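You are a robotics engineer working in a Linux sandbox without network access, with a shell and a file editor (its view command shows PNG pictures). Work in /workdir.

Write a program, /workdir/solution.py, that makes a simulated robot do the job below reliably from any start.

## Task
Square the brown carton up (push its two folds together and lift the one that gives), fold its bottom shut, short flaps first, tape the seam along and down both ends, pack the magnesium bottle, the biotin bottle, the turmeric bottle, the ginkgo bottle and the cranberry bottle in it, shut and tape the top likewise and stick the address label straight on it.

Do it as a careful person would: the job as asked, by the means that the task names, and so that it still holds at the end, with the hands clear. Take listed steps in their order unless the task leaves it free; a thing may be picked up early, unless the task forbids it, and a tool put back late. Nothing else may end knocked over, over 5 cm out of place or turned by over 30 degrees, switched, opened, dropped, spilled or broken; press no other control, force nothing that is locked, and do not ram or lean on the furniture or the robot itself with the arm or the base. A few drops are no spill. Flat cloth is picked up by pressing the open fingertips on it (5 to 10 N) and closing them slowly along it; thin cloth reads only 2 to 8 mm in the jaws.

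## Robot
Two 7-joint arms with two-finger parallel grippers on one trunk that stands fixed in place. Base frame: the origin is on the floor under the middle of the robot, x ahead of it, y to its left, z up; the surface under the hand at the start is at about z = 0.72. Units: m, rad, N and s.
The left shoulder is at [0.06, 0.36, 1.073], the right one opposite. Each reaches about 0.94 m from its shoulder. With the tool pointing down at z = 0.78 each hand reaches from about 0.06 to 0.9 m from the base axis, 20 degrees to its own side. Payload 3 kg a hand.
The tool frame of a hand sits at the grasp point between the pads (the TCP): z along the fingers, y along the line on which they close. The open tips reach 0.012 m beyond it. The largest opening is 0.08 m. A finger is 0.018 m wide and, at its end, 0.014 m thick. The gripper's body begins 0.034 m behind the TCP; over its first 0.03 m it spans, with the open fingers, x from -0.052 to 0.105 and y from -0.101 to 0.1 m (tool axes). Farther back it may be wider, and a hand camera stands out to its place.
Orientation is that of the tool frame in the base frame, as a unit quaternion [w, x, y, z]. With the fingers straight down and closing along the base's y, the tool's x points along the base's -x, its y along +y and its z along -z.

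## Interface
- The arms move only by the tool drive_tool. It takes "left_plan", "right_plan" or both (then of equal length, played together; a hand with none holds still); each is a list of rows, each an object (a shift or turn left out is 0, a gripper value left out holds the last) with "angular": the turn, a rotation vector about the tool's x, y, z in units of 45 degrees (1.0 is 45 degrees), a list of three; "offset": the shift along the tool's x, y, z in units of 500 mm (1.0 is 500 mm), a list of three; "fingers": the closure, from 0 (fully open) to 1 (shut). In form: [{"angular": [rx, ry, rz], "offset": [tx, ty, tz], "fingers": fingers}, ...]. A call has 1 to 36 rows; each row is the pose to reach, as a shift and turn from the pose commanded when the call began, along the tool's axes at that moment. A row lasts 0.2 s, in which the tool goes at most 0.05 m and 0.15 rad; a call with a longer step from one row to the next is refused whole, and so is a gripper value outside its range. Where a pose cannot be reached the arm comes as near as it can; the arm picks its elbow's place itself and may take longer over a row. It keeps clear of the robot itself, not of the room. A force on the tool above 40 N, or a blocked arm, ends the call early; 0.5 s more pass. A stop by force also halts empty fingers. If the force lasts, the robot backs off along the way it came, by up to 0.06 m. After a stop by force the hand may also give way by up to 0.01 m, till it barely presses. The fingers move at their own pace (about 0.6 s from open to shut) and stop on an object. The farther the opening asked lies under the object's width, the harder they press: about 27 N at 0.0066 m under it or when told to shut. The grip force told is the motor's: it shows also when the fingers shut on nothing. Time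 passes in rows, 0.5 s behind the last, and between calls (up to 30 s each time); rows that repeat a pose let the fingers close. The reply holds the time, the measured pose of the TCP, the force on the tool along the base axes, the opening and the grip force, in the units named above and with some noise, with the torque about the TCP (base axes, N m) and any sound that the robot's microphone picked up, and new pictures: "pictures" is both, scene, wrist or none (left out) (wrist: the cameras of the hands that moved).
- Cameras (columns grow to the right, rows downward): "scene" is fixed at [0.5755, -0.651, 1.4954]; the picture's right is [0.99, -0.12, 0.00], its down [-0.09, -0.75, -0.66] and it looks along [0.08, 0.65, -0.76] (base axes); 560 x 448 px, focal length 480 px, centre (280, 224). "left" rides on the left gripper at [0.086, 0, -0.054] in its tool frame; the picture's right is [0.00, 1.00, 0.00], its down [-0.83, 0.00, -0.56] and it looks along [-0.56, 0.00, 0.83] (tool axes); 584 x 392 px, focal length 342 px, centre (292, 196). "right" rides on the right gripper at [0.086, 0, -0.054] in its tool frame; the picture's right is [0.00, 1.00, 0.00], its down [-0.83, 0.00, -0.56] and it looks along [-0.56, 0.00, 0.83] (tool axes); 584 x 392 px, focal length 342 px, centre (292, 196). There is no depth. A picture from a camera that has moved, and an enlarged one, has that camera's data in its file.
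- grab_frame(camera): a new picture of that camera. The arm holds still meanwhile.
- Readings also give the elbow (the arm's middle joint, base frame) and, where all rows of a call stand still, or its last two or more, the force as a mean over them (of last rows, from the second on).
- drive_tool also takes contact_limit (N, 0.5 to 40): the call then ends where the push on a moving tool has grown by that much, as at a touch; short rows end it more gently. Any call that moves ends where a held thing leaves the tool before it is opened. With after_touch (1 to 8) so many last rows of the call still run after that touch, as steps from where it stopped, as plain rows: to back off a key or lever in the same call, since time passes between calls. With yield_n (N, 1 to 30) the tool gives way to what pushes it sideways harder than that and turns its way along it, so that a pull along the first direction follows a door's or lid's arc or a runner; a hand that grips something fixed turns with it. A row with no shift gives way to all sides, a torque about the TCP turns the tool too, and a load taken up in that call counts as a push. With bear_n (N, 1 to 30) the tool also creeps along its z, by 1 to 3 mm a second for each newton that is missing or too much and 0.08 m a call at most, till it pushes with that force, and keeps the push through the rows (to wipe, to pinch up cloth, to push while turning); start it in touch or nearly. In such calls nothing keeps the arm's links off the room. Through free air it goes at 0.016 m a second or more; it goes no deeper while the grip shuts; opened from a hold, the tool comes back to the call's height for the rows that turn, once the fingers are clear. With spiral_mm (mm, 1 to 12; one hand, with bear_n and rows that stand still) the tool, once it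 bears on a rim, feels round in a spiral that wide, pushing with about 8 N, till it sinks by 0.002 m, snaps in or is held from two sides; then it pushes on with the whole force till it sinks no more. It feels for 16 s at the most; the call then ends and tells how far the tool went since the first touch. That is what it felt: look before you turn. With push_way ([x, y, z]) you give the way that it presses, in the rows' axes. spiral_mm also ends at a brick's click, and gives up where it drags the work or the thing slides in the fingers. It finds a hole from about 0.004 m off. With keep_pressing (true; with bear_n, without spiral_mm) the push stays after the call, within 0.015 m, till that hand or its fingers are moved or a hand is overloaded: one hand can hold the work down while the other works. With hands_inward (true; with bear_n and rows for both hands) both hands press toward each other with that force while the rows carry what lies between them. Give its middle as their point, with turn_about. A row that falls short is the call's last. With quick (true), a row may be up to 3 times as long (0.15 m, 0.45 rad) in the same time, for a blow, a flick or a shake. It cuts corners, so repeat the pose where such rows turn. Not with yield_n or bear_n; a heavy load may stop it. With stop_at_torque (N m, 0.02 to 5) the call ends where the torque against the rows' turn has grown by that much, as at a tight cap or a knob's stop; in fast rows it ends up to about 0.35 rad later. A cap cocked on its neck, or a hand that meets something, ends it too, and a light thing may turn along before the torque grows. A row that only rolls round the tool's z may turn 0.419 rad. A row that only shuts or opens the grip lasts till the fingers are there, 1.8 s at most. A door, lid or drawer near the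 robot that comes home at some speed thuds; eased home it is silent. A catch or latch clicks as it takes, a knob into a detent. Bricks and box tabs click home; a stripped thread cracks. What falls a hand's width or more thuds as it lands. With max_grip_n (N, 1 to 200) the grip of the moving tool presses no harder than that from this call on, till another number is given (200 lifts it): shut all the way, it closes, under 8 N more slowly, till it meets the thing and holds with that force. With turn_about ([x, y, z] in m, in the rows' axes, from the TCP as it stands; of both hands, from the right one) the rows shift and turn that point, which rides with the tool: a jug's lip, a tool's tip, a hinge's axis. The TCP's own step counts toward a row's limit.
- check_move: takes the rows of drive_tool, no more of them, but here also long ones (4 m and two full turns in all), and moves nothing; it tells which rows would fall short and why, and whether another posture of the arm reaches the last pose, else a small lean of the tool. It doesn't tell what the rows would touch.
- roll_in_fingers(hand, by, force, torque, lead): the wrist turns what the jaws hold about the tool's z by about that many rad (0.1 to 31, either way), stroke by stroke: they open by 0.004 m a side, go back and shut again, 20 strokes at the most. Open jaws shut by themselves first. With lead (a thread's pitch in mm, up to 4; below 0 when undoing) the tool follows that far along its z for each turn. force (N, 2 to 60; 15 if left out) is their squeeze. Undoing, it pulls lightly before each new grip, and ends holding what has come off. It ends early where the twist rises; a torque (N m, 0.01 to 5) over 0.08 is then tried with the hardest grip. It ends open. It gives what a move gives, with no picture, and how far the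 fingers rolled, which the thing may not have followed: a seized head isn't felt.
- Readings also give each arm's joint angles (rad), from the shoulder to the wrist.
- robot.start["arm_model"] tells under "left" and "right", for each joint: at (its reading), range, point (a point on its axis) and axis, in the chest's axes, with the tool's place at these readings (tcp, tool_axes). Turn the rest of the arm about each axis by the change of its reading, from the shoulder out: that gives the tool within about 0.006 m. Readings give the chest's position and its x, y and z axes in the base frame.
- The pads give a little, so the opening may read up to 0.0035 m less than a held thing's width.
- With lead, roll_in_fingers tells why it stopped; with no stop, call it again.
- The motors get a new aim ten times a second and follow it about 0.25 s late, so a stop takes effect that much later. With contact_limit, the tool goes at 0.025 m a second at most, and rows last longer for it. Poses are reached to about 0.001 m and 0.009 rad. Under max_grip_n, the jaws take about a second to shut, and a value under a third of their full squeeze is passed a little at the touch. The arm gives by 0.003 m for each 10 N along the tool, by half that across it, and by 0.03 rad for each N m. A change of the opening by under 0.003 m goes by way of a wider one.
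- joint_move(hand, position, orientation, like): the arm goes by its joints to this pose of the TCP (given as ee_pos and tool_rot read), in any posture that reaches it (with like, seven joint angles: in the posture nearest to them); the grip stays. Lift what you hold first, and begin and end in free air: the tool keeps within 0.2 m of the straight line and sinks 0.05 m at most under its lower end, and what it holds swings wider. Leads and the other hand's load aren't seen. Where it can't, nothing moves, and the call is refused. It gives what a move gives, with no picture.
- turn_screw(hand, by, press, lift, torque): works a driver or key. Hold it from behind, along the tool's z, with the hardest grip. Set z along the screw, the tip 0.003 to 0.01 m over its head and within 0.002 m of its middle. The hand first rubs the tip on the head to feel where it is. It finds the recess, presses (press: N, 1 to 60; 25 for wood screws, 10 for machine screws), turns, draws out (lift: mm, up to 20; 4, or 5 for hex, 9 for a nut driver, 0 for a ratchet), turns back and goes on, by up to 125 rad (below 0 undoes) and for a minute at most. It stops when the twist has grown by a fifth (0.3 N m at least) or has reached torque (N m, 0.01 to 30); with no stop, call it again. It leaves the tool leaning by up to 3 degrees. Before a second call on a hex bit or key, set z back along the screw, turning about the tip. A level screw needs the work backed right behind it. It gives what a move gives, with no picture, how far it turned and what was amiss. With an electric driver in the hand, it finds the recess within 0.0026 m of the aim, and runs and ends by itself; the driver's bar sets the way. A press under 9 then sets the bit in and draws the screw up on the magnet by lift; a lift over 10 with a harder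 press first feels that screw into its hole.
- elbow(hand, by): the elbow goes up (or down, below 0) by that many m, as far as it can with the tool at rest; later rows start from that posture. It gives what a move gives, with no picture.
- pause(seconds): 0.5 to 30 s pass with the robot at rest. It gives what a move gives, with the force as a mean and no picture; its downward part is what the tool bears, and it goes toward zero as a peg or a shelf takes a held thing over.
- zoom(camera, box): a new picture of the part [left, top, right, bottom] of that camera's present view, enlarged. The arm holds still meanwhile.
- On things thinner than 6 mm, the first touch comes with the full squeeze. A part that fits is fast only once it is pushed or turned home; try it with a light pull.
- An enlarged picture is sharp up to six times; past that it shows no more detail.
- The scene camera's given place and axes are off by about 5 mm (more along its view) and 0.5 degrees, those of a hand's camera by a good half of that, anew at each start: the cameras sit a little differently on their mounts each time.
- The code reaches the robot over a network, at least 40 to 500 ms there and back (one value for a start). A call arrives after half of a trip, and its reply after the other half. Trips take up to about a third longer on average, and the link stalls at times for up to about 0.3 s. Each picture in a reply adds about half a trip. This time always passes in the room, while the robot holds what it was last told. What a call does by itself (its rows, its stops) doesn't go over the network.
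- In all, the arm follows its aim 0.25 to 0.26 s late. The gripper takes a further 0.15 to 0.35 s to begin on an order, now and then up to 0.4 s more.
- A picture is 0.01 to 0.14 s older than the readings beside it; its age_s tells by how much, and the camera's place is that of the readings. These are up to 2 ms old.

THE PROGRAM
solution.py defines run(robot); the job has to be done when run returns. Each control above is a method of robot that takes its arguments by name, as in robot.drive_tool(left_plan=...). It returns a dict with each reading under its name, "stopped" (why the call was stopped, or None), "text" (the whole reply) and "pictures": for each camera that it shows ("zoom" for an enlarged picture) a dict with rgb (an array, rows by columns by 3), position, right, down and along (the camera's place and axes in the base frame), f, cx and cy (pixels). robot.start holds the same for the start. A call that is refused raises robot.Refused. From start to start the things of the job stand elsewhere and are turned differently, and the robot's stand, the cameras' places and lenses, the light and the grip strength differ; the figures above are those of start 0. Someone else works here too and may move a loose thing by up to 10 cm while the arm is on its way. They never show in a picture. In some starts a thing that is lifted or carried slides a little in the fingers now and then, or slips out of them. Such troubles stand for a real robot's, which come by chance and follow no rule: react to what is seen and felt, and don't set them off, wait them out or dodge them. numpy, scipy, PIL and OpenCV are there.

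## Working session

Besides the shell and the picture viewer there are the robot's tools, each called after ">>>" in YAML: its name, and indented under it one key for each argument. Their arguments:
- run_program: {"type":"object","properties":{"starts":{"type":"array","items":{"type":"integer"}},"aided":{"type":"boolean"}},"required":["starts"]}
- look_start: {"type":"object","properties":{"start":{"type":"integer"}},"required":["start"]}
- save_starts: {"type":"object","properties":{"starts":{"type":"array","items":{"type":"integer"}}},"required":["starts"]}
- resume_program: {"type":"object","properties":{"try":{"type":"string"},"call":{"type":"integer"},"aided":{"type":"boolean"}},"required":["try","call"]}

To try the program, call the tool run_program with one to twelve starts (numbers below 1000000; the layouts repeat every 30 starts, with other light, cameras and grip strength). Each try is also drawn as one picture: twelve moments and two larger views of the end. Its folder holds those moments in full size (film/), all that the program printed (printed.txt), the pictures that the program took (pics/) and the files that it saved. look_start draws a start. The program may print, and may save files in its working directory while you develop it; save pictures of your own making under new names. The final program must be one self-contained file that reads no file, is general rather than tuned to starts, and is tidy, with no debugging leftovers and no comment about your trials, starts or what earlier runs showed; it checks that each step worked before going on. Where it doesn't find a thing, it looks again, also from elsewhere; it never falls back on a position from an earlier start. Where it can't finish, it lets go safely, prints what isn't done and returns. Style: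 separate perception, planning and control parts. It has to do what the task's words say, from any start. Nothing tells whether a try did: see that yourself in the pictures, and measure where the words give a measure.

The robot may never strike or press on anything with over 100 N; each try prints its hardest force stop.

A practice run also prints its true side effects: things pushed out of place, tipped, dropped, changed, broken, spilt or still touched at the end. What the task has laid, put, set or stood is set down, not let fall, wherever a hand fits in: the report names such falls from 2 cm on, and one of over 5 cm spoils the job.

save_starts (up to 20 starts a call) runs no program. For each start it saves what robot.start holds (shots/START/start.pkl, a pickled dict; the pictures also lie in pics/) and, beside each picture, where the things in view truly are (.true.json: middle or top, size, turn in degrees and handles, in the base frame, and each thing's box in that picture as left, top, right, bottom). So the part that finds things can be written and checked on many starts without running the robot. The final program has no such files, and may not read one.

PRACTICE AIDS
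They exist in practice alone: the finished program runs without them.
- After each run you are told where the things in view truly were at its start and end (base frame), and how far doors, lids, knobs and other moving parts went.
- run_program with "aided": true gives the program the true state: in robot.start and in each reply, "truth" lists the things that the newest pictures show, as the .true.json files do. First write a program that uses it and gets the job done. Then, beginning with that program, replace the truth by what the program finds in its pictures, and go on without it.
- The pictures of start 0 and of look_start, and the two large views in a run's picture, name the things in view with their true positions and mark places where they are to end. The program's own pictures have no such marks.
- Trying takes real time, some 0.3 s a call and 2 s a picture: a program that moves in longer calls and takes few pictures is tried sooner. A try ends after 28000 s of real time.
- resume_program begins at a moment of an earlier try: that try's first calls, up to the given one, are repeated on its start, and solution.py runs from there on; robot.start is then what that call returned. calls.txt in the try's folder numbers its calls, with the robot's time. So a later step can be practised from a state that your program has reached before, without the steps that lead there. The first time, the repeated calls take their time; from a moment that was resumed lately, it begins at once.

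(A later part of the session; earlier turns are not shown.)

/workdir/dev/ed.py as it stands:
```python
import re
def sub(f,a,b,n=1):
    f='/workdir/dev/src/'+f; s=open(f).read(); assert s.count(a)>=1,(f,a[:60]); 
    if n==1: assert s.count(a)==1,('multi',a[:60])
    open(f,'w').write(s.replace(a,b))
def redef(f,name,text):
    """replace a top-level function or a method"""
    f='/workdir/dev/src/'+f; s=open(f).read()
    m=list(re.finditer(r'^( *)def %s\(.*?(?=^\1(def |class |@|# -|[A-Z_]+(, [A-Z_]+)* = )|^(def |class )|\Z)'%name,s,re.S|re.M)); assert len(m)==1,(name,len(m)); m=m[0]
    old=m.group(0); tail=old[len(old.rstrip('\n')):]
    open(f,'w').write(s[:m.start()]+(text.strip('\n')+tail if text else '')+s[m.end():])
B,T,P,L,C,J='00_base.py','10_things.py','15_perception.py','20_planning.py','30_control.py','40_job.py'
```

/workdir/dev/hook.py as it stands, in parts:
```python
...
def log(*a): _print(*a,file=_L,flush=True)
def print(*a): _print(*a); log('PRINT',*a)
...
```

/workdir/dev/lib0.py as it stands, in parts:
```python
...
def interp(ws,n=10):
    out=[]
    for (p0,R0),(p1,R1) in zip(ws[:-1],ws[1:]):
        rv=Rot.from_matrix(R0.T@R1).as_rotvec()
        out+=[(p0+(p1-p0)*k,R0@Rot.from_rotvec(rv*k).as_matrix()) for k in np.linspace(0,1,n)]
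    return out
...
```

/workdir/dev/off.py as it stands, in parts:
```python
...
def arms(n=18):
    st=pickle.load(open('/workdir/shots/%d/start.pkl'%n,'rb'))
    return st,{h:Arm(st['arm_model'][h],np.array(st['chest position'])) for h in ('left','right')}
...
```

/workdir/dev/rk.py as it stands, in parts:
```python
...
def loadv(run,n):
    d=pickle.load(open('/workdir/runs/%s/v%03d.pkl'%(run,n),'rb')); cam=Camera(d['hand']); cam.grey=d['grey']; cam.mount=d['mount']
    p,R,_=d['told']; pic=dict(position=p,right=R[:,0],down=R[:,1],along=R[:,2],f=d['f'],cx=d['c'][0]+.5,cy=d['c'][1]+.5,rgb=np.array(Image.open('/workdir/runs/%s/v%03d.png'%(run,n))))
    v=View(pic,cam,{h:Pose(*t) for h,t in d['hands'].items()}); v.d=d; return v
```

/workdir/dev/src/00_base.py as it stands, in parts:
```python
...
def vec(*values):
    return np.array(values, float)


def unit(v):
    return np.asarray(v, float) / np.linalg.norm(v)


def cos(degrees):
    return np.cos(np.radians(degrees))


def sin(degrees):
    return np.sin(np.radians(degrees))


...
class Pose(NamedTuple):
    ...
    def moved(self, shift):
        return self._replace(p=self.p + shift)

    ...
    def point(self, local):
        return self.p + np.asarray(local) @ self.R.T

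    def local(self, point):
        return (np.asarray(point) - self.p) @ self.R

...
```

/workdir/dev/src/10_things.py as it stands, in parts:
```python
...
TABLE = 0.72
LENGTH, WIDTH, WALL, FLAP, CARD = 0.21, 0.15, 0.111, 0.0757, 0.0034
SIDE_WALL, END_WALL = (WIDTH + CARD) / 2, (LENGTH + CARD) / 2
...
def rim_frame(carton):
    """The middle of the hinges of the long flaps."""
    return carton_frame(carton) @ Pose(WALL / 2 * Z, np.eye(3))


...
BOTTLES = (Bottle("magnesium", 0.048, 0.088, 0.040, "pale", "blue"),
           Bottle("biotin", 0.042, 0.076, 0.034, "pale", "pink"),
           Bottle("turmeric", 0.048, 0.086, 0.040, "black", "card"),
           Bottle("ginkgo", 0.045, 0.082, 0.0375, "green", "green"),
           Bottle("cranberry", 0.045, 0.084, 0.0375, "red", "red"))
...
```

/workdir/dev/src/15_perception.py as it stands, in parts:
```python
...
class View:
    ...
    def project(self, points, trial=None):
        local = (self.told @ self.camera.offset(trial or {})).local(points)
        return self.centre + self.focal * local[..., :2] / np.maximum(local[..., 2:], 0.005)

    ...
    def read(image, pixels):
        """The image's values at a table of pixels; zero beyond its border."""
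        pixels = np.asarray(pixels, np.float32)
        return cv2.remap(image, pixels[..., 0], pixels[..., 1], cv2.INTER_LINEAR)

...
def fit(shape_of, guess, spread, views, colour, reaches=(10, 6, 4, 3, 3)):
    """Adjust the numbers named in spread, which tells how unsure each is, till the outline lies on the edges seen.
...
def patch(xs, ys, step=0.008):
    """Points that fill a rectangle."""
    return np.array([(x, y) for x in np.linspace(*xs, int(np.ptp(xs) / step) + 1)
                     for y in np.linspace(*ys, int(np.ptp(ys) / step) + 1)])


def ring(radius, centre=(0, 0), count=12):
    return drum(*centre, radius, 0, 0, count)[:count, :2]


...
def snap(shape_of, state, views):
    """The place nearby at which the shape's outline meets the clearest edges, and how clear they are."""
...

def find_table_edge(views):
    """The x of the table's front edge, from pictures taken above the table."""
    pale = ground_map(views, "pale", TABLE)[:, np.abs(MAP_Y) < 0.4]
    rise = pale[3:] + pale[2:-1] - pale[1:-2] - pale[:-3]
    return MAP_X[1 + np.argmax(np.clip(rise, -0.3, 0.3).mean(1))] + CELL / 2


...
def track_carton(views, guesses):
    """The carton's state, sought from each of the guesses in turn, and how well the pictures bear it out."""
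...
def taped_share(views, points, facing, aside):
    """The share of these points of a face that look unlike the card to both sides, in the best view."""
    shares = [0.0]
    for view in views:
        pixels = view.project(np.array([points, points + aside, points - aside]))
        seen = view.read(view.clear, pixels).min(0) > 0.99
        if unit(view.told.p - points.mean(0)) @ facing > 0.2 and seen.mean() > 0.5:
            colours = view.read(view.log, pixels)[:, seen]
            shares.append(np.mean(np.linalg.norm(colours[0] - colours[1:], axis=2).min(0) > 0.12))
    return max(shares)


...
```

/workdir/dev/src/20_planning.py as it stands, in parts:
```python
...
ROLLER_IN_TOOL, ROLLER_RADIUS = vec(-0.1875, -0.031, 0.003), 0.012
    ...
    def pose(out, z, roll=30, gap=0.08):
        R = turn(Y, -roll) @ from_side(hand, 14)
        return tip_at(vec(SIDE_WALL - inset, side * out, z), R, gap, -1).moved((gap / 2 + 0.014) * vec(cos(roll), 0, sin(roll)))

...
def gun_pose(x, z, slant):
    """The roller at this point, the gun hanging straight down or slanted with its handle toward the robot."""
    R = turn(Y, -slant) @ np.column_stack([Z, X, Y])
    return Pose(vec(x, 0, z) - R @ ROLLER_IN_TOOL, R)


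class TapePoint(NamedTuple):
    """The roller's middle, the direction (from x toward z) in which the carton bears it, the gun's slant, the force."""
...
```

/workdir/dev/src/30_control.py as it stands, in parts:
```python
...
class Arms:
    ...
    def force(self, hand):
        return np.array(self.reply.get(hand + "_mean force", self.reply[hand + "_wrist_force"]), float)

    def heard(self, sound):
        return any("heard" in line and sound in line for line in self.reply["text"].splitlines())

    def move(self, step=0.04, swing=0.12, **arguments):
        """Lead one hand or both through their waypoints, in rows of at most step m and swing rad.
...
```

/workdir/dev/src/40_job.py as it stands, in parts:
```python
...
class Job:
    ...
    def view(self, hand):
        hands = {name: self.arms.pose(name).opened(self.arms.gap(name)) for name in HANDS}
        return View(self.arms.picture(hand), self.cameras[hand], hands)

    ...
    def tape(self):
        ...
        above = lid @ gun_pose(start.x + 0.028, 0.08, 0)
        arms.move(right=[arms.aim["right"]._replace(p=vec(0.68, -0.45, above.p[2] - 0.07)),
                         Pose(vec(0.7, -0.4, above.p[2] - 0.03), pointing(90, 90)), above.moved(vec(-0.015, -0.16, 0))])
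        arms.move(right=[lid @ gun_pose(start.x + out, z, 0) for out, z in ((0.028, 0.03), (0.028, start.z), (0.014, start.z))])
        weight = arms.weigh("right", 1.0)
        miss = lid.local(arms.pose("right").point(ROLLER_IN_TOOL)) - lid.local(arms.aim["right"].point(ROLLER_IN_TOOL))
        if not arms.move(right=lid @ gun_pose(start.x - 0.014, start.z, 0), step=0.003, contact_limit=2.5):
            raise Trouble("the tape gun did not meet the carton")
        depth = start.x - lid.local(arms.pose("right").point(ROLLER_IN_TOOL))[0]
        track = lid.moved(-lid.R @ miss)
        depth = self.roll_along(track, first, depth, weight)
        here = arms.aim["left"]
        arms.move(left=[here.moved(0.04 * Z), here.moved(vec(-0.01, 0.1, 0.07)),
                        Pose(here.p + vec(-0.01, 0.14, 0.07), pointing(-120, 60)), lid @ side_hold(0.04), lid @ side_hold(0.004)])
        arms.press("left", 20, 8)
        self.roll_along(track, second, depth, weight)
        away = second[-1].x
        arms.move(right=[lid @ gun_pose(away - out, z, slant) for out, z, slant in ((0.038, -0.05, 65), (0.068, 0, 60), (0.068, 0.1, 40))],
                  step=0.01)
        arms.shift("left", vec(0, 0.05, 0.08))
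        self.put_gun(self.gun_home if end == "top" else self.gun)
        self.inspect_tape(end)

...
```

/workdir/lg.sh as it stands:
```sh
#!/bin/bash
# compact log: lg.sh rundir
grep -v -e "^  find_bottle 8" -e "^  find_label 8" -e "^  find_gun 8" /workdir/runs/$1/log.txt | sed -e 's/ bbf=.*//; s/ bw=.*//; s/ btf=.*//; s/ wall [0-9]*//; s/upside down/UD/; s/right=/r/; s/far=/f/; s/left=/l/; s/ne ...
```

```bash
cd /workdir; grep -n "def tape\b" -A52 dev/src_bak1/40_job.py | cut -c1-190; grep -n "def tape_path" -A18 dev/src_bak1/20_planning.py; grep -h "roll" runs/066_start*/log.txt; ls runs | tail -20; cat dev/rk.py
```

```text
403:    def tape(self):
404-        """With the left hand holding the flaps shut, run the gun up the far end, along the seam and down the near end."""
405-        arms = self.arms
406-        end = "bottom" if self.carton["stance"] == UPSIDE_DOWN else "top"
407-        self.expect(**dict.fromkeys(FLAPS, 90.0))
408-        self.stand_by("right")
409-        self.glance("right")
410-        lid = rim_frame(self.carton).moved(CARD / 2 * Z)
411-        self.take_gun()
412-        first, second = tape_path()
413-        start = first[0]
414-        above = lid @ gun_pose(start.x + 0.028, 0.08, 0)
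415-        arms.move(right=[arms.aim["right"]._replace(p=vec(0.68, -0.45, above.p[2] - 0.07)),
416-                         Pose(vec(0.7, -0.4, above.p[2] - 0.03), pointing(90, 90)), above.moved(vec(-0.015, -0.16, 0))])
417-        arms.move(right=[lid @ gun_pose(start.x + out, z, 0) for out, z in ((0.028, 0.03), (0.028, start.z), (0.014, start.z))])
418-        weight = arms.weigh("right", 1.0)
419-        miss = lid.local(arms.pose("right").point(ROLLER_IN_TOOL)) - lid.local(arms.aim["right"].point(ROLLER_IN_TOOL))
420-        if not arms.move(right=lid @ gun_pose(start.x - 0.014, start.z, 0), step=0.003, contact_limit=2.5):
421-            raise Trouble("the tape gun did not meet the carton")
422-        trim = vec(lid.local(arms.pose("right").point(ROLLER_IN_TOOL))[0] - start.x, 0, 0) - miss
423-        trim = self.roll_along(lid, first, trim, weight)
424-        here = arms.aim["left"]
425-        arms.move(left=[here.moved(0.04 * Z), here.moved(vec(-0.01, 0.1, 0.07)),
426-                        Pose(here.p + vec(-0.01, 0.14, 0.07), pointing(-120, 60)), lid @ side_hold(0.04), lid @ side_hold(0.004)])
427-        arms.press("left", 20, 8)
428-        self.roll_along(lid, second, trim, weight)
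429-        away = second[-1].x
430-        arms.move(right=[lid @ gun_pose(away - out, z, slant) for out, z, slant in ((0.038, -0.05, 65), (0.068, 0, 60), (0.068, 0.1, 40))],
431-                  step=0.01)
432-        arms.shift("left", vec(0, 0.05, 0.08))
433-        self.put_gun(self.gun_home if end == "top" else self.gun)
434-        self.inspect_tape(end)
435-
436-    def roll_along(self, lid, path, trim, weight):
437-        """Lead the roller along the path, trimming its place by the force with which the carton bears it."""
438-        for point in path:
439-            sunk = trim - point.give * point.force * point.normal
440-            self.arms.move(right=(lid @ gun_pose(point.x, point.z, point.slant)).moved(lid.R @ sunk), step=0.008, swing=0.06)
441-            force = (self.arms.force("right") - weight) @ lid.R @ point.normal
442-            trim = trim + point.normal * np.clip(0.5 * point.give * (force - point.force), -0.002, 0.002)
443-        return trim
444-
445-    def inspect_tape(self, end):
446-        self.arms.rise(HIGH - 0.04)
447-        self.stand_by("right")
448-        views = []
449-        for pose, posture in seam_viewpoints(self.carton):
450-            self.come("left", pose, posture)
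451-            views.append(self.view("left"))
452-        if self.recognise(views, [self.carton]) and min(self.carton[flap] for flap in HANDS) > 80:
453-            bare = bare_parts_of_seam(views, self.carton)
454-            if bare:
455-                print(f"The {end} has no tape " + " and ".join(bare))
292:def tape_path():
293-    """Up the far wall and onto the seam; then along the seam and down the near wall."""
294-    end, r, k = LENGTH / 2 + CARD, ROLLER_RADIUS, 0.004
295-
296-    def corner(x, bearings, slant):
297-        return [TapePoint(x + (r + k) * cos(b), -k + (r + k) * sin(b), b, slant, 5.5) for b in bearings]
298-
299-    first = ([TapePoint(end + r, z, 0, 0, 5.5) for z in (-0.048, -0.048, -0.048, -0.036, -0.024, -0.012, -k)]
300-             + corner(end - k, (20, 40, 60, 80), 0) + [TapePoint(x, r, 90, 0, 7) for x in (0.098, 0.09, 0.075, 0.06, 0.045)])
301-    second = ([TapePoint(x, r, 90, np.interp(-x, (-0.045, 0.09), (0, 70)), 7) for x in np.linspace(0.045, -0.1, 9)]
302-              + corner(k - end, (100, 120, 140, 160, 180), 70)
303-              + [TapePoint(-end - r, z, 180, 70, 5.5) for z in (-0.01, -0.02, -0.03, -0.04, -0.05)])
304-    return first, second
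305-
306-
307-# ------------------------------------------------------------------------------- bottles and label
308-
309-# Places in the carton, in the order of packing: x, y, the hand's turn, and its lean away from the short flap.
310-PACKING = {"magnesium": (0.0, 0.0, -45, 0), "biotin": (0.05, -0.028, 0, 8), "turmeric": (0.05, 0.029, 0, 8),
  roll 5 5 6 5 5 4 4 4 4 4 5 8 7 8 6 7 2.4
  roll 7 8 7 7 7 8 6 8 5 6 4 2 6 10 11 15 14 16 18 -4.6
  roll 4 4 5 4 5 6 5 4 4 4 6 6 8 8 7 6 2.2
  roll 7 9 7 8 6 6 6 7 6 6 5 5 5 9 13 15 15 16 15 -7.3
  roll 4 5 5 5 5 4 5 5 5 5 5 7 8 9 9 8 -0.6
  roll 8 7 7 7 7 8 7 7 7 4 4 7 4 4 5 5 5 6 4 6.0
  roll 4 5 5 4 5 5 5 4 4 5 6 9 9 7 7 6 2.4
  roll 8 10 9 8 7 8 6 6 7 5 5 4 6 4 5 5 6 5 4 3.6
  roll 5 5 5 6 5 5 5 5 4 4 6 7 6 7 7 8 0.2
  roll 8 6 8 6 7 6 7 7 6 5 5 5 6 10 13 15 14 17 16 -6.9
  roll 5 6 5 5 4 6 5 4 5 4 6 8 7 8 8 7 1.6
  roll 7 10 7 8 7 7 5 8 6 5 4 3 6 8 12 17 15 15 16 -5.9
  roll 7 6 6 5 5 6 5 5 4 5 4 8 7 5 6 7 0.3
  roll 7 10 7 7 7 6 7 6 6 7 4 4 5 8 13 17 18 16 16 -3.3
  roll 5 5 5 5 4 6 5 4 4 5 6 8 7 6 9 8 -0.7
  roll 7 8 7 8 7 8 8 7 6 5 5 5 6 9 15 14 15 16 -0 -0.6
055_start36
055_start37
055_start38
055_start39
055_start40
055_start41
056_start18
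057_start18
058_start18
059_start18
060_start18
061_start18
062_start18
063_start18
064_start18
065_start18
066_start0
066_start1
066_start2
066_start3
# offline reach with the new sources
import pickle,glob
_g={}
exec(open('/workdir/dev/off.py').read(),_g)
exec(open('/workdir/dev/pt.py').read())
_st,ARM=_g['arms'](18)
def opts(hand,poses,n=12):
    if isinstance(poses,Pose): poses=[poses]
    _g['options'](ARM[hand],[(p.p,p.R) for p in poses],n)
def follow(hand,poses,posture):
    q=np.array(POSTURES[posture][hand] if isinstance(posture,str) else posture,float); a=ARM[hand]; out=[]
    for p in poses:
        q,e=a.ik(p.p,p.R,q,n=60,centre=0.02); m=np.minimum(q-a.lim[:,0],a.lim[:,1]-q); out.append((round(e,3),round(m.min(),2),int(m.argmin())+1))
    return out,q.round(2)
def loadv(run,n):
    d=pickle.load(open('/workdir/runs/%s/v%03d.pkl'%(run,n),'rb')); cam=Camera(d['hand']); cam.grey=d['grey']; cam.mount=d['mount']
    p,R,_=d['told']; pic=dict(position=p,right=R[:,0],down=R[:,1],along=R[:,2],f=d['f'],cx=d['c'][0]+.5,cy=d['c'][1]+.5,rgb=np.array(Image.open('/workdir/runs/%s/v%03d.png'%(run,n))))
    v=View(pic,cam,{h:Pose(*t) for h,t in d['hands'].items()}); v.d=d; return v
```

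```bash
cd /workdir; grep -n -B7 -A3 "left the tool" runs/066_start1/trace.txt | cut -c1-260; ./lg.sh 066_start1 130 | grep -v "^  see\|find_" | tail -32; ls runs/066_start1 | grep -v "^v[0-9]\|^state"; 
```

```text
571-640 1084 drive take_gun:1426 R [ 0.673 -0.458  0.778] F[ 0.7  0.6 -0.4] g0.0496 q[ 0.   0.7 -0.2  1.9  0.3  0.6 -0.5] | 
572-641 1086 drive take_gun:1427 R [ 0.674 -0.459  0.752] F[-0.5  0.8  0.2] g0.0496 q[ 0.   0.7 -0.2  1.9  0.3  0.5 -0.6] | 
573-642 1086 drive take_gun:1427 R [ 0.675 -0.46   0.753] F[-0.4  0.4  0.7] g0.0496 q[ 0.   0.7 -0.2  1.9  0.3  0.5 -0.6] | 
574-643 1087 drive take_gun:1427 R [ 0.674 -0.461  0.752] F[-0.6 -0.1  0.2] g0.0496 q[ 0.   0.7 -0.2  1.9  0.3  0.5 -0.6] | 
575-644 1089 drive take_gun:1428 R [ 0.674 -0.46   0.753] F[ 1.6 -0.2  0.7] g0.0219 q[ 0.   0.7 -0.2  1.9  0.3  0.5 -0.6] | 
576-645 1090 drive take_gun:1432 R [ 0.673 -0.461  0.792] F[ 0.2 -0.3 -3.7] g0.0219 q[ 0.1  0.7 -0.2  1.9  0.3  0.6 -0.6] | 
577-646 1098 drive tape:1465 R [ 0.787 -0.275  1.103] F[ 0.8  0.5 -4.2] g0.0219 q[-0.2  0.8 -0.   1.2  1.5  1.8  1.1] | 
578:647 1100 drive tape:1467 R [ 0.802 -0.116  0.984] F[ 0.9 -0.4 -0.1] g0.0001 q[0.  1.  0.  1.2 1.6 1.5 1. ] | heard: thud stopped in row 8 (right hand): the held thing left the tool; the commanded pose is now the measured one
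579-648 1101 drive withdraw:1235 R [ 0.803 -0.176  0.985] F[-0.9 -0.8  0.4] g0.0001 q[-0.1  1.   0.   1.2  1.5  1.6  1. ] | 
580-649 1102 drive withdraw:1235 L [ 0.556 -0.116  0.894] F[0.4 0.3 1.3] g0.0800 q[ 0.9  0.5 -0.1  1.8 -0.4  0.5  1.1] | 
581-650 1104 drive back_off:1215 L [ 0.557 -0.116  1.068] F[0.6 0.4 0.3] g0.0800 q[ 0.9  0.3 -0.1  1.7 -0.3  0.9  1. ] R [ 0.803 -0.176  1.08 ] F[ 1.3  0.6 -0.1] g0.0001 q[-0.1  0.8  0.   1.2  1.5  1.6  1.1] | 
STEP fold_bottom_in call 113 t=192
STEP slide call 128 t=224
STEP fold_bottom_shut call 142 t=249
STEP seal call 158 t=279
  roll 5 5 6 5 5 4 4 4 4 4 5 8 7 8 6 7 2.4
  roll 7 8 7 7 7 8 6 8 5 6 4 2 6 10 11 15 14 16 18 -4.6
  TEXT 223 tape:1481 heard: snap
PRINT The bottom has no tape down the far end and down the near end
STEP seal call 243 t=407
  roll 4 4 5 4 5 6 5 4 4 4 6 6 8 8 7 6 2.2
  roll 7 9 7 8 6 6 6 7 6 6 5 5 5 9 13 15 15 16 15 -7.3
  TEXT 303 tape:1481 heard: snap
PRINT The bottom has no tape down the near end
STEP seal call 323 t=532
  roll 4 5 5 5 5 4 5 5 5 5 5 7 8 9 9 8 -0.6
  roll 8 7 7 7 7 8 7 7 7 4 4 7 4 4 5 5 5 6 4 6.0
PRINT The bottom has no tape down the near end
STEP seal call 412 t=662
  roll 4 5 5 4 5 5 5 4 4 5 6 9 9 7 7 6 2.4
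  roll 8 10 9 8 7 8 6 6 7 5 5 4 6 4 5 5 6 5 4 3.6
  TEXT 473 tape:1481 heard: snap
STEP tip_over call 493 t=789
STEP stand_upright call 510 t=825
STEP spread_flaps call 525 t=854
STEP pack call 535 t=881
STEP shut_top call 611 t=1009
  TEXT 647 tape:1467 heard: thud stopped in row 8 (right hand): the held thing left the tool; the commanded pose is now the measur
PRINT Trying again: stopped in row 8 (right hand): the held thing left the tool; the commanded pose is now the measured one
STEP seal call 656 t=1112
PRINT Giving up: the step 'seal' does not succeed
PRINT Not done: shutting and taping the top; sticking the label on
END t=1112 calls 656
calls.txt
film
film.png
log.txt
pics
printed.txt
solution.py
trace.txt
```

```bash
cd /workdir; for s in 0 1 2 3; do grep -h "^  see" runs/066_start$s/log.txt | sed 's/.*sup \([0-9.]*\).*/\1/' | tr '\n' ' '; echo; done; grep -h "inspect_tape" runs/066_start*/trace.txt | wc -l; cat > /tmp/t1.py <<'E'
exec(open('/workdir/dev/rk.py').read())
import re
np.set_printoptions(precision=2,suppress=True,linewidth=200)
for s in range(4):
    run='066_start%d'%s
    L=open('/workdir/runs/%s/log.txt'%run).read().split('\n')
    for i,l in enumerate(L):
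        if l.startswith('  roll') and L[i-1].startswith('  roll'):
            see=next(x for x in L[i:] if x.startswith('  see')); n=int(see.split()[1])
            vs=[loadv(run,n-1),loadv(run,n)]; c,sup=track_carton(vs,[vs[0].d['carton']]); rim=rim_frame(c)
            parts = {"seam": (np.insert(patch((-0.1, 0.1), (-0.01, 0.01), 0.01), 2, CARD / 2, axis=1), Z)}
            for name, end in (("far", 1), ("near", -1)):
                parts[name] = (np.insert(patch((-0.01, 0.01), (-0.034, -0.01), 0.005), 0, end * (END_WALL + CARD / 2), axis=1), end * X)
            out=[]
            for name,(p,f) in parts.items():
                p=rim.point(p); f=rim.R@f; a=0.05*rim.R[:,1]
                for v in vs:
                    px=v.project(np.array([p,p+a,p-a])); seen=v.read(v.clear,px).min(0)>.99
                    if unit(v.told.p-p.mean(0))@f>.2 and seen.mean()>.5:
                        col=v.read(v.log,px)[:,seen]; d=col[0]-col[1:]
                        out.append('%s n%.2f rg%.2f rb%.2f'%(name,np.percentile(np.linalg.norm(d,axis=2).min(0),20),np.percentile((d[...,0]-d[...,1]).min(0),20),np.percentile((d[...,0]-d[...,2]).min(0),20)))
            print(s,n,'%.2f'%sup,' | '.join(out))
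E
python3 /tmp/t1.py
```

```text
0.99 
0.98 0.98 0.96 0.96 0.96 0.75 0.88 0.80 0.88 0.79 0.96 0.92 0.80 0.93 0.93 0.79 0.92 0.94 0.78 0.94 0.94 0.80 0.85 0.94 0.91 0.99 0.99 1.00 0.97 0.97 0.88 0.98 0.62 
0.99 0.99 0.98 0.97 0.99 0.94 0.91 0.92 0.95 0.82 0.97 0.86 0.88 0.83 0.86 0.86 0.94 0.87 0.87 0.95 0.90 0.90 
0.99 
0
1 236 0.92 seam n0.54 rg0.21 rb0.71 | far n0.11 rg0.09 rb0.12 | near n0.01 rg-0.01 rb-0.02
1 316 0.93 seam n0.53 rg0.21 rb0.70 | far n0.14 rg0.10 rb0.15 | near n0.01 rg-0.02 rb-0.02
1 405 0.94 seam n0.53 rg0.21 rb0.70 | far n0.15 rg0.10 rb0.15 | near n0.01 rg-0.01 rb-0.03
1 486 0.94 seam n0.54 rg0.20 rb0.68 | far n0.15 rg0.10 rb0.14 | near n0.99 rg0.24 rb1.04
2 234 0.86 seam n0.42 rg0.18 rb0.57 | far n0.20 rg0.14 rb0.27 | near n0.02 rg-0.00 rb-0.00
2 318 0.86 seam n0.42 rg0.18 rb0.57 | far n0.20 rg0.14 rb0.28 | near n0.02 rg-0.01 rb-0.00
2 407 0.87 seam n0.40 rg0.17 rb0.54 | far n0.21 rg0.15 rb0.29 | near n0.02 rg-0.00 rb-0.00
2 494 0.90 seam n0.40 rg0.18 rb0.53 | far n0.22 rg0.15 rb0.31 | near n0.02 rg-0.00 rb-0.00
```

```bash
cd /workdir; awk '$1>=345 && $1<=400' runs/066_start1/trace.txt | sed 's/ q\[.*\] |/ |/; s/drive //; s/roll_along/ra/' | cut -c1-130
```

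```text
345 572 ra:1492 R [ 0.806 -0.105  1.048] F[ 4.3 -0.1 -3.7] g0.0219 | 
346 573 ra:1492 R [ 0.806 -0.105  1.048] F[ 5.2 -0.2 -3.3] g0.0219 | 
347 573 ra:1492 R [ 0.806 -0.105  1.048] F[ 5.7 -1.9 -3.9] g0.0219 | 
348 574 ra:1492 R [ 0.805 -0.104  1.059] F[ 5.3  0.  -4.2] g0.0219 | 
349 575 ra:1492 R [ 0.805 -0.105  1.072] F[ 5.5 -0.3 -4.8] g0.0219 | 
350 576 ra:1492 R [ 0.805 -0.106  1.084] F[ 4.5  0.7 -2.8] g0.0220 | 
351 577 ra:1492 R [ 0.805 -0.106  1.092] F[ 5.  -0.2 -2.4] g0.0220 | 
352 578 ra:1492 R [ 0.804 -0.106  1.097] F[ 4.5 -0.1 -1.6] g0.0220 | 
353 579 ra:1492 R [ 0.803 -0.106  1.1  ] F[ 4.6 -0.5 -1.9] g0.0220 | 
354 580 ra:1492 R [ 0.801 -0.105  1.105] F[ 3.1 -0.6 -2.2] g0.0220 | 
355 580 ra:1492 R [ 0.8   -0.105  1.105] F[2.7 0.7 0.3] g0.0220 | 
356 581 ra:1492 R [ 0.794 -0.105  1.107] F[1.6 0.1 0.6] g0.0218 | 
357 582 ra:1492 R [ 0.786 -0.105  1.107] F[0.9 1.3 2.5] g0.0218 | 
358 583 ra:1492 R [ 0.778 -0.106  1.107] F[1.5 1.  4.2] g0.0218 | 
359 584 ra:1492 R [ 0.763 -0.106  1.107] F[2.  0.1 5.1] g0.0218 | 
360 585 ra:1492 R [ 0.749 -0.107  1.107] F[0.8 0.3 4.6] g0.0218 | 
361 586 ra:1492 R [ 0.733 -0.108  1.107] F[ 1.2 -0.2  4. ] g0.0218 | 
362 591 tape:1476 L [ 0.655 -0.043  0.921] F[-1.  -1.  17.2] g0.0798 | 
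363 593 tape:1478 L [ 0.655 -0.043  0.921] F[-2.1  0.3 19.3] g0.0798 | 
364 594 ra:1492 R [ 0.733 -0.108  1.107] F[1.  0.3 3.5] g0.0218 | 
365 596 ra:1492 R [ 0.683 -0.11   1.11 ] F[ 0.1 -0.6  2.6] g0.0218 | 
366 598 ra:1492 R [ 0.633 -0.112  1.108] F[ 0.  -0.7  2.4] g0.0218 | 
367 600 ra:1492 R [ 0.587 -0.114  1.1  ] F[ 0.7 -1.   2.4] g0.0218 | 
368 602 ra:1492 R [ 0.54  -0.116  1.088] F[1.1 0.5 2.9] g0.0218 | 
369 604 ra:1492 R [ 0.495 -0.116  1.07 ] F[-0.5 -1.   3.5] g0.0218 | 
370 606 ra:1492 R [ 0.454 -0.118  1.048] F[1.4 0.3 2.5] g0.0218 | 
371 607 ra:1492 R [ 0.416 -0.12   1.024] F[ 1.4 -0.8  2.9] g0.0218 | 
372 609 ra:1492 R [ 0.39  -0.121  1.012] F[-1.4 -1.   2.6] g0.0218 | 
373 610 ra:1492 R [ 0.385 -0.122  1.011] F[-1.4  0.9 -1.1] g0.0218 | 
374 610 ra:1492 R [ 0.385 -0.122  1.012] F[-2.   0.2 -1.7] g0.0218 | 
375 611 ra:1492 R [ 0.385 -0.122  1.011] F[-2.5 -0.6 -1.1] g0.0218 | 
376 612 ra:1492 R [ 0.382 -0.123  1.01 ] F[-0.5  0.  -1. ] g0.0218 | 
377 612 ra:1492 R [ 0.381 -0.122  1.009] F[-1.2 -0.3 -0.1] g0.0218 | 
378 613 ra:1492 R [ 0.378 -0.122  1.008] F[-2.   0.7 -1.8] g0.0218 | 
379 614 ra:1492 R [ 0.378 -0.121  1.007] F[-4.4 -0.6  0.9] g0.0218 | 
380 615 ra:1492 R [ 0.375 -0.122  1.003] F[-2.5  0.1 -3.7] g0.0218 | 
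381 616 ra:1492 R [ 0.375 -0.122  1.003] F[-2.8 -0.1 -3.3] g0.0218 | 
382 616 ra:1492 R [ 0.375 -0.122  1.003] F[-2.1 -0.1 -3.4] g0.0218 | 
383 617 ra:1492 R [ 0.376 -0.122  1.002] F[-4.4  0.4 -3.9] g0.0218 | 
384 618 ra:1492 R [ 0.376 -0.121  0.998] F[-4.3  0.2 -3.8] g0.0218 | 
385 619 ra:1492 R [ 0.376 -0.121  0.993] F[-4.6 -0.5 -4.2] g0.0218 | 
386 620 ra:1492 R [ 0.376 -0.121  0.983] F[-3.1  0.1 -4.3] g0.0218 | 
387 620 ra:1492 R [ 0.376 -0.121  0.983] F[-4.9  0.3 -3.3] g0.0218 | 
388 622 ra:1492 R [ 0.376 -0.121  0.973] F[-5.1  0.1 -4. ] g0.0218 | 
389 623 ra:1492 R [ 0.377 -0.121  0.964] F[-5.6 -0.7 -3.4] g0.0218 | 
390 624 ra:1492 R [ 0.376 -0.12   0.952] F[-3.   0.7 -3.7] g0.0218 | 
391 624 ra:1492 R [ 0.376 -0.121  0.952] F[-4.1 -0.2 -3.6] g0.0218 | 
392 631 tape:1481 R [ 0.373 -0.122  1.174] F[-0.1 -0.8 -3.7] g0.0218 | 
393 632 tape:1483 L [0.654 0.009 0.992] F[ 0.5 -0.6 -0.8] g0.0800 | 
394 638 put_gun:1437 R [ 0.678 -0.451  0.831] F[-0.6  0.  -3.3] g0.0218 | 
395 639 put_gun:1438 R [ 0.68  -0.451  0.766] F[ 0.3 -0.8 -3. ] g0.0218 | 
396 640 put_gun:1439 R [ 0.678 -0.452  0.763] F[ 0.1  0.4 -3.6] g0.0218 | stopped in row 3 (right hand): the force on the tool cha
397 641 put_gun:1440 R [ 0.678 -0.452  0.763] F[ 0.  -1.   0.5] g0.0501 | 
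398 642 put_gun:1442 R [ 0.678 -0.451  0.865] F[ 0.2  0.  -0.3] g0.0501 | 
399 644 part_hands:1200 L [0.655 0.008 1.071] F[-0.8  0.6 -0.3] g0.0800 | 
400 647 joint come:1191 L [ 0.472 -0.053  1.111] F[ 0.7 -0.7 -0.6] g0.0800 | 
```

```bash
cd /workdir; for s in 1 2; do awk '/roll_along|tape:/{c="."; if($0~/rip/)c="r"; if($0~/snap/)c="S"; if($0~/tape:1465/)printf "\n%s ",$1; printf "%s",c}' runs/066_start$s/trace.txt; done; echo; awk '$1>=338 && $1<=347' runs/066_start1/trace.txt | cut -c1-150;  awk '$1>=427 && $1<=436' runs/066_start1/trace.txt | cut -c1-150; awk '$1>=296 && $1<=306' runs/066_start1/trace.txt | cut -c1-150
```

```text
175 .
176 ...r...r.r.r......rrr....rrrrrrrr..............S.
260 .
261 ....r..r.r.r.....r.rr...rrrrrrrr..........S.
340 .
341 .....................................................
429 .
430 ...r...r.r.r.....rr.r...rrrrrrrr....r..r.r.S.
646 ..
174 ....r..r.r.r......rrr....r.rrrrrrr.............S.
258 ...r...r.r.r.....rrr......rrrrrrrr.............S.
342 ....r..r.r.r......r.r.rr...rr.rrr.r.................S.
432 ...r...r.r..r....rrr....rrrrrrrr.............r...S.
338 556 drive take_gun:1428 R [ 0.679 -0.453  0.752] F[-1.1  0.   2.2] g0.0219 q[ 0.   0.8 -0.2  1.9  0.2  0.5 -0.5] | 
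339 557 drive take_gun:1432 R [ 0.679 -0.452  0.791] F[ 0.4  0.  -5.2] g0.0219 q[ 0.   0.7 -0.2  1.9  0.2  0.6 -0.4] | 
340 564 drive tape:1465 R [ 0.814 -0.276  1.172] F[ 0.1 -0.5 -3.2] g0.0219 q[-0.2  0.9  0.   0.9  1.4  1.8  1.3] | 
341 565 drive tape:1465 R [ 0.822 -0.264  1.174] F[ 0.1  0.4 -4.2] g0.0219 q[-0.2  0.9  0.1  0.9  1.4  1.7  1.3] | 
342 568 drive tape:1467 R [ 0.824 -0.106  1.046] F[ 0.3 -0.8 -4.9] g0.0219 q[0.  1.  0.1 1.  1.5 1.5 1.1] | 
343 569 pause tape:1468 | 
344 571 drive tape:1470 R [ 0.811 -0.106  1.047] F[ 1.2 -0.3 -4.1] g0.0219 q[-0.   0.9  0.1  1.1  1.5  1.5  1.1] | stopped in row 7 (right hand): the 
345 572 drive roll_along:1492 R [ 0.806 -0.105  1.048] F[ 4.3 -0.1 -3.7] g0.0219 q[-0.   0.9  0.1  1.2  1.5  1.5  1.1] | 
346 573 drive roll_along:1492 R [ 0.806 -0.105  1.048] F[ 5.2 -0.2 -3.3] g0.0219 q[-0.   0.9  0.1  1.1  1.5  1.5  1.1] | 
347 573 drive roll_along:1492 R [ 0.806 -0.105  1.048] F[ 5.7 -1.9 -3.9] g0.0219 q[-0.   0.9  0.1  1.2  1.5  1.5  1.1] | 
427 686 drive take_gun:1428 R [ 0.677 -0.456  0.751] F[-1.2  0.9 -0.2] g0.0219 q[ 0.1  0.8 -0.2  1.9  0.3  0.5 -0.6] | 
428 687 drive take_gun:1432 R [ 0.678 -0.455  0.79 ] F[ 0.1  0.8 -4.4] g0.0219 q[ 0.1  0.7 -0.3  1.9  0.3  0.6 -0.5] | 
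429 695 drive tape:1465 R [ 0.814 -0.268  1.172] F[ 0.  -0.5 -4.3] g0.0219 q[-0.2  0.9 -0.   0.9  1.4  1.8  1.3] | 
430 697 drive tape:1465 R [ 0.823 -0.258  1.175] F[ 0.3 -0.1 -3.7] g0.0219 q[-0.2  0.9  0.   0.8  1.5  1.8  1.4] | 
431 699 drive tape:1467 R [ 0.823 -0.099  1.048] F[-0.7 -0.2 -5.8] g0.0219 q[0.  1.  0.1 1.  1.5 1.5 1.1] | 
432 701 pause tape:1468 | 
433 703 drive tape:1470 R [ 0.809 -0.101  1.047] F[ 0.3 -0.2 -3.2] g0.0219 q[0.1 0.9 0.  1.1 1.6 1.5 1.1] | heard: rip stopped in row 7 (right hand): 
434 703 drive roll_along:1492 R [ 0.808 -0.103  1.048] F[ 4.2  1.  -4.7] g0.0219 q[0.  0.9 0.  1.1 1.6 1.5 1.1] | 
435 704 drive roll_along:1492 R [ 0.807 -0.103  1.048] F[ 5.6  0.6 -4.2] g0.0218 q[0.  0.9 0.  1.1 1.6 1.5 1.1] | 
436 705 drive roll_along:1492 R [ 0.807 -0.103  1.048] F[ 4.8  0.3 -3.8] g0.0218 q[0.  0.9 0.  1.1 1.6 1.5 1.1] | 
296 488 drive roll_along:1492 R [ 0.375 -0.124  1.007] F[-3.1 -0.2  1.4] g0.0219 q[-0.1 -0.1  0.2  2.8  1.6  1.6 -0.8] | 
297 489 drive roll_along:1492 R [ 0.373 -0.123  1.005] F[-8.7 -1.1  7. ] g0.0219 q[-0.1 -0.1  0.2  2.8  1.7  1.6 -0.8] | 
298 490 drive roll_along:1492 R [ 0.371 -0.122  0.998] F[-12.7   0.2   9.3] g0.0225 q[-0.1 -0.1  0.2  2.8  1.6  1.6 -0.8] | 
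299 491 drive roll_along:1492 R [ 0.368 -0.122  0.989] F[-15.3  -0.5  10.6] g0.0233 q[-0.1 -0.1  0.2  2.8  1.6  1.6 -0.9] | 
300 492 drive roll_along:1492 R [ 0.366 -0.122  0.98 ] F[-15.4   0.6   9.3] g0.0244 q[-0.1 -0.   0.2  2.8  1.6  1.6 -0.9] | 
301 493 drive roll_along:1492 R [ 0.364 -0.122  0.969] F[-16.1   0.8   9.5] g0.0256 q[-0.1  0.   0.2  2.8  1.6  1.6 -0.9] | 
302 494 drive roll_along:1492 R [ 0.362 -0.122  0.959] F[-15.4   0.1   8.3] g0.0270 q[-0.1  0.   0.2  2.8  1.6  1.5 -1. ] | 
303 500 drive tape:1481 R [ 0.371 -0.125  1.176] F[ 0.5 -0.8 -4.3] g0.0218 q[-0.1 -0.6  0.1  2.8  1.7  1.6  0.3] | heard: snap
304 501 drive tape:1483 L [0.655 0.004 0.992] F[-0.1 -0.5 -0.7] g0.0799 q[0.1 0.5 0.3 1.9 1.4 0.9 1. ] | 
305 507 drive put_gun:1437 R [ 0.679 -0.456  0.832] F[-0.8  0.6 -3. ] g0.0220 q[-0.1  0.6 -0.   1.9  0.   0.7 -0.3] | 
306 508 drive put_gun:1438 R [ 0.679 -0.456  0.765] F[-0.7 -0.1 -3.8] g0.0220 q[-0.1  0.7 -0.   1.9  0.   0.6 -0.4] | 
```

```bash
cd /workdir; cp -r dev/src dev/src_bak2; cat > /tmp/e1.py <<'E'
exec(open('/workdir/dev/ed.py').read())
redef(L,'tape_path','''
def tape_path():
    """Up the far wall and onto the seam; then along the seam, clear of the ledge at its end, and down the near wall."""
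    end, r, k, clear = LENGTH / 2 + CARD, ROLLER_RADIUS, 0.004, 0.006

    def corner(x, radius, bearings, slant, force):
        return [TapePoint(x + radius * cos(b), -k + radius * sin(b), b, slant, force) for b in bearings]

    first = ([TapePoint(end + r, z, 0, 0, 5.5) for z in (-0.048, -0.048, -0.048, -0.036, -0.024, -0.012, -k)]
             + corner(end - k, r + k, (20, 40, 60, 80), 0, 5.5)
             + [TapePoint(x, r, 90, 0, 7) for x in (0.098, 0.09, 0.075, 0.06, 0.045)])
    second = ([TapePoint(x, r, 90, np.interp(-x, (-0.045, 0.09), (0, 70)), 7) for x in np.linspace(0.045, -0.1, 9)]
              + corner(k - end, r + k + clear, (110, 135, 160), 70, 0) + [TapePoint(-end - r - clear, -0.01, 180, 70, 0)]
              + [TapePoint(-end - r, z, 180, 70, 5.5) for z in (-0.01, -0.015, -0.022, -0.03, -0.04, -0.05)])
    return first, second
''')
sub(J,'''        depth = start.x - lid.local(arms.pose("right").point(ROLLER_IN_TOOL))[0]
        track = lid.moved(-lid.R @ miss)
        depth = self.roll_along(track, first, depth, weight)
''','''        trim = vec(lid.local(arms.pose("right").point(ROLLER_IN_TOOL))[0] - start.x, 0, 0) - miss
        trim = self.roll_along(lid, first, trim, weight)
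''')
sub(J,"self.roll_along(track, second, depth, weight)","self.roll_along(lid, second, trim, weight)")
redef(J,'roll_along','''
    def roll_along(self, lid, path, trim, weight):
        """Lead the roller along the path, trimming its place by the force with which the carton bears it."""
        for point in path:
            on_a_face = point.force > 0 and point.bearing % 90 == 0
            for _ in range(6 if on_a_face else 1):
                sunk = trim - point.give * point.force * point.normal
                self.arms.move(right=(lid @ gun_pose(point.x, point.z, point.slant)).moved(lid.R @ sunk), step=0.008, swing=0.06)
                excess = (self.arms.force("right") - weight) @ lid.R @ point.normal - point.force
                trim = trim + point.normal * np.clip(0.5 * point.give * excess, -0.002 * (point.force > 0), 0.002)
                if excess > -1.7:
                    break
        return trim
''')
sub(P,'''            shares.append(np.mean(np.linalg.norm(colours[0] - colours[1:], axis=2).min(0) > 0.12))
''','''            change = colours[0] - colours[1:]
            unlike, redder = np.linalg.norm(change, axis=2).min(0) > 0.15, (change[..., 0] - change[..., 1]).min(0) > 0.05
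            shares.append(np.mean(unlike | redder))
''')
sub(C,'''    def heard(self, sound):
        return any("heard" in line and sound in line for line in self.reply["text"].splitlines())

''','')
# bottle: confirm in place
sub(P,'''def find_table_edge(views):''','''def find_bottle_near(views, bottle, believed):
    """The bottle, if it still stands about where it is believed to; from above only its cap and its outline tell."""
    place, clarity = snap(bottle.shape, believed, views)
    state, support = fit(bottle.shape, place, {"x": 0.005, "y": 0.005}, views, None, (4, 3))
    cap = np.insert(ring(0.3 * bottle.cap_width, (state["x"], state["y"])), 2, TABLE + bottle.height, axis=1)
    colour = max(view.read(view.colour(bottle.cap_colour), view.project(cap[None])).mean() for view in views)
    return state if clarity > 0.35 and support > 0.6 and colour > 0.4 else None


def find_table_edge(views):''')
E
python3 /tmp/e1.py; cat > /tmp/t2.py <<'E'
exec(open('/workdir/dev/rk.py').read())
import re,glob
np.set_printoptions(precision=2,suppress=True,linewidth=200)
for run in ['066_start0','066_start1','066_start3','059_start18','060_start18','061_start18','062_start18']:
    try: L=open('/workdir/runs/%s/log.txt'%run).read().split('\n')
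    except: continue
    for l in L:
        if l.startswith('  find_bottle') and int(l.split()[1])>9:
            n=int(l.split()[1]); b=next(b for b in BOTTLES if b.name==l.split()[2]); v=loadv(run,n); t=v.d['truth'].get(b.name+' bottle')
            if not t: continue
            out=[]
            for d in ((0.003,-0.002),(0.03,0),(0,-0.04),(0.06,0.05)):
                bel=dict(x=t['centre'][0]+d[0],y=t['centre'][1]+d[1],yaw=0.)
                place, clarity = snap(b.shape, bel, [v]); state, support = fit(b.shape, place, {"x": 0.005, "y": 0.005}, [v], None, (4, 3))
                cap = np.insert(ring(0.3 * b.cap_width, (state["x"], state["y"])), 2, TABLE + b.height, axis=1)
                col=v.read(v.colour(b.cap_colour), v.project(cap[None])).mean()
                out.append('%.2f %.2f %.2f e%.0f'%(clarity,support,col,1000*np.hypot(state['x']-t['centre'][0],state['y']-t['centre'][1])))
            print(run[-7:],n,b.name[:4],' | '.join(out))
E
python3 /tmp/t2.py
```

```text
_start0 17 cran 0.75 0.79 1.00 e1 | 0.36 0.31 0.52 e17 | 0.32 0.14 0.00 e42 | 0.34 0.26 0.00 e85
_start0 21 cran 0.81 0.89 1.00 e4 | 0.56 0.57 0.00 e32 | 0.39 0.30 0.00 e37 | 0.46 0.42 0.00 e98
_start1 538 magn 0.75 0.85 0.65 e1 | 0.56 0.63 0.56 e16 | 0.27 0.27 0.71 e44 | 0.33 0.27 0.73 e86
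_start1 552 biot 0.77 0.93 0.74 e2 | 0.57 0.64 0.70 e20 | 0.33 0.41 0.78 e41 | 0.24 0.12 0.51 e82
_start1 566 turm 0.91 0.93 1.00 e1 | 0.63 0.48 0.42 e21 | 0.30 0.29 0.00 e45 | 0.45 0.42 0.00 e77
_start1 580 gink 0.88 0.90 1.00 e1 | 0.52 0.45 0.42 e18 | 0.46 0.40 0.00 e46 | 0.19 0.19 0.00 e82
_start1 594 cran 0.86 0.91 1.00 e1 | 0.59 0.48 0.42 e20 | 0.27 0.14 0.00 e37 | 0.47 0.50 0.00 e95
_start3 17 cran 0.74 0.85 1.00 e1 | 0.34 0.35 0.51 e18 | 0.37 0.34 0.25 e26 | 0.12 0.06 0.00 e65
_start3 21 cran 0.80 0.74 1.00 e6 | 0.51 0.46 0.28 e22 | 0.36 0.29 0.07 e35 | 0.18 0.08 0.00 e69
start18 306 magn 0.83 0.91 0.64 e1 | 0.62 0.67 0.53 e18 | 0.34 0.33 0.86 e46 | 0.45 0.36 0.22 e78
start18 320 biot 0.78 0.90 0.81 e1 | 0.64 0.78 0.47 e22 | 0.37 0.39 0.53 e38 | 0.24 0.23 0.91 e82
start18 334 turm 0.90 0.93 1.00 e1 | 0.75 0.62 0.57 e20 | 0.34 0.30 0.00 e45 | 0.49 0.35 0.00 e84
start18 348 gink 0.92 0.96 1.00 e1 | 0.56 0.58 0.42 e18 | 0.40 0.31 0.00 e46 | 0.15 0.08 0.00 e82
start18 362 cran 0.90 0.96 1.00 e1 | 0.64 0.62 0.58 e15 | 0.28 0.16 0.00 e39 | 0.40 0.23 0.00 e97
```

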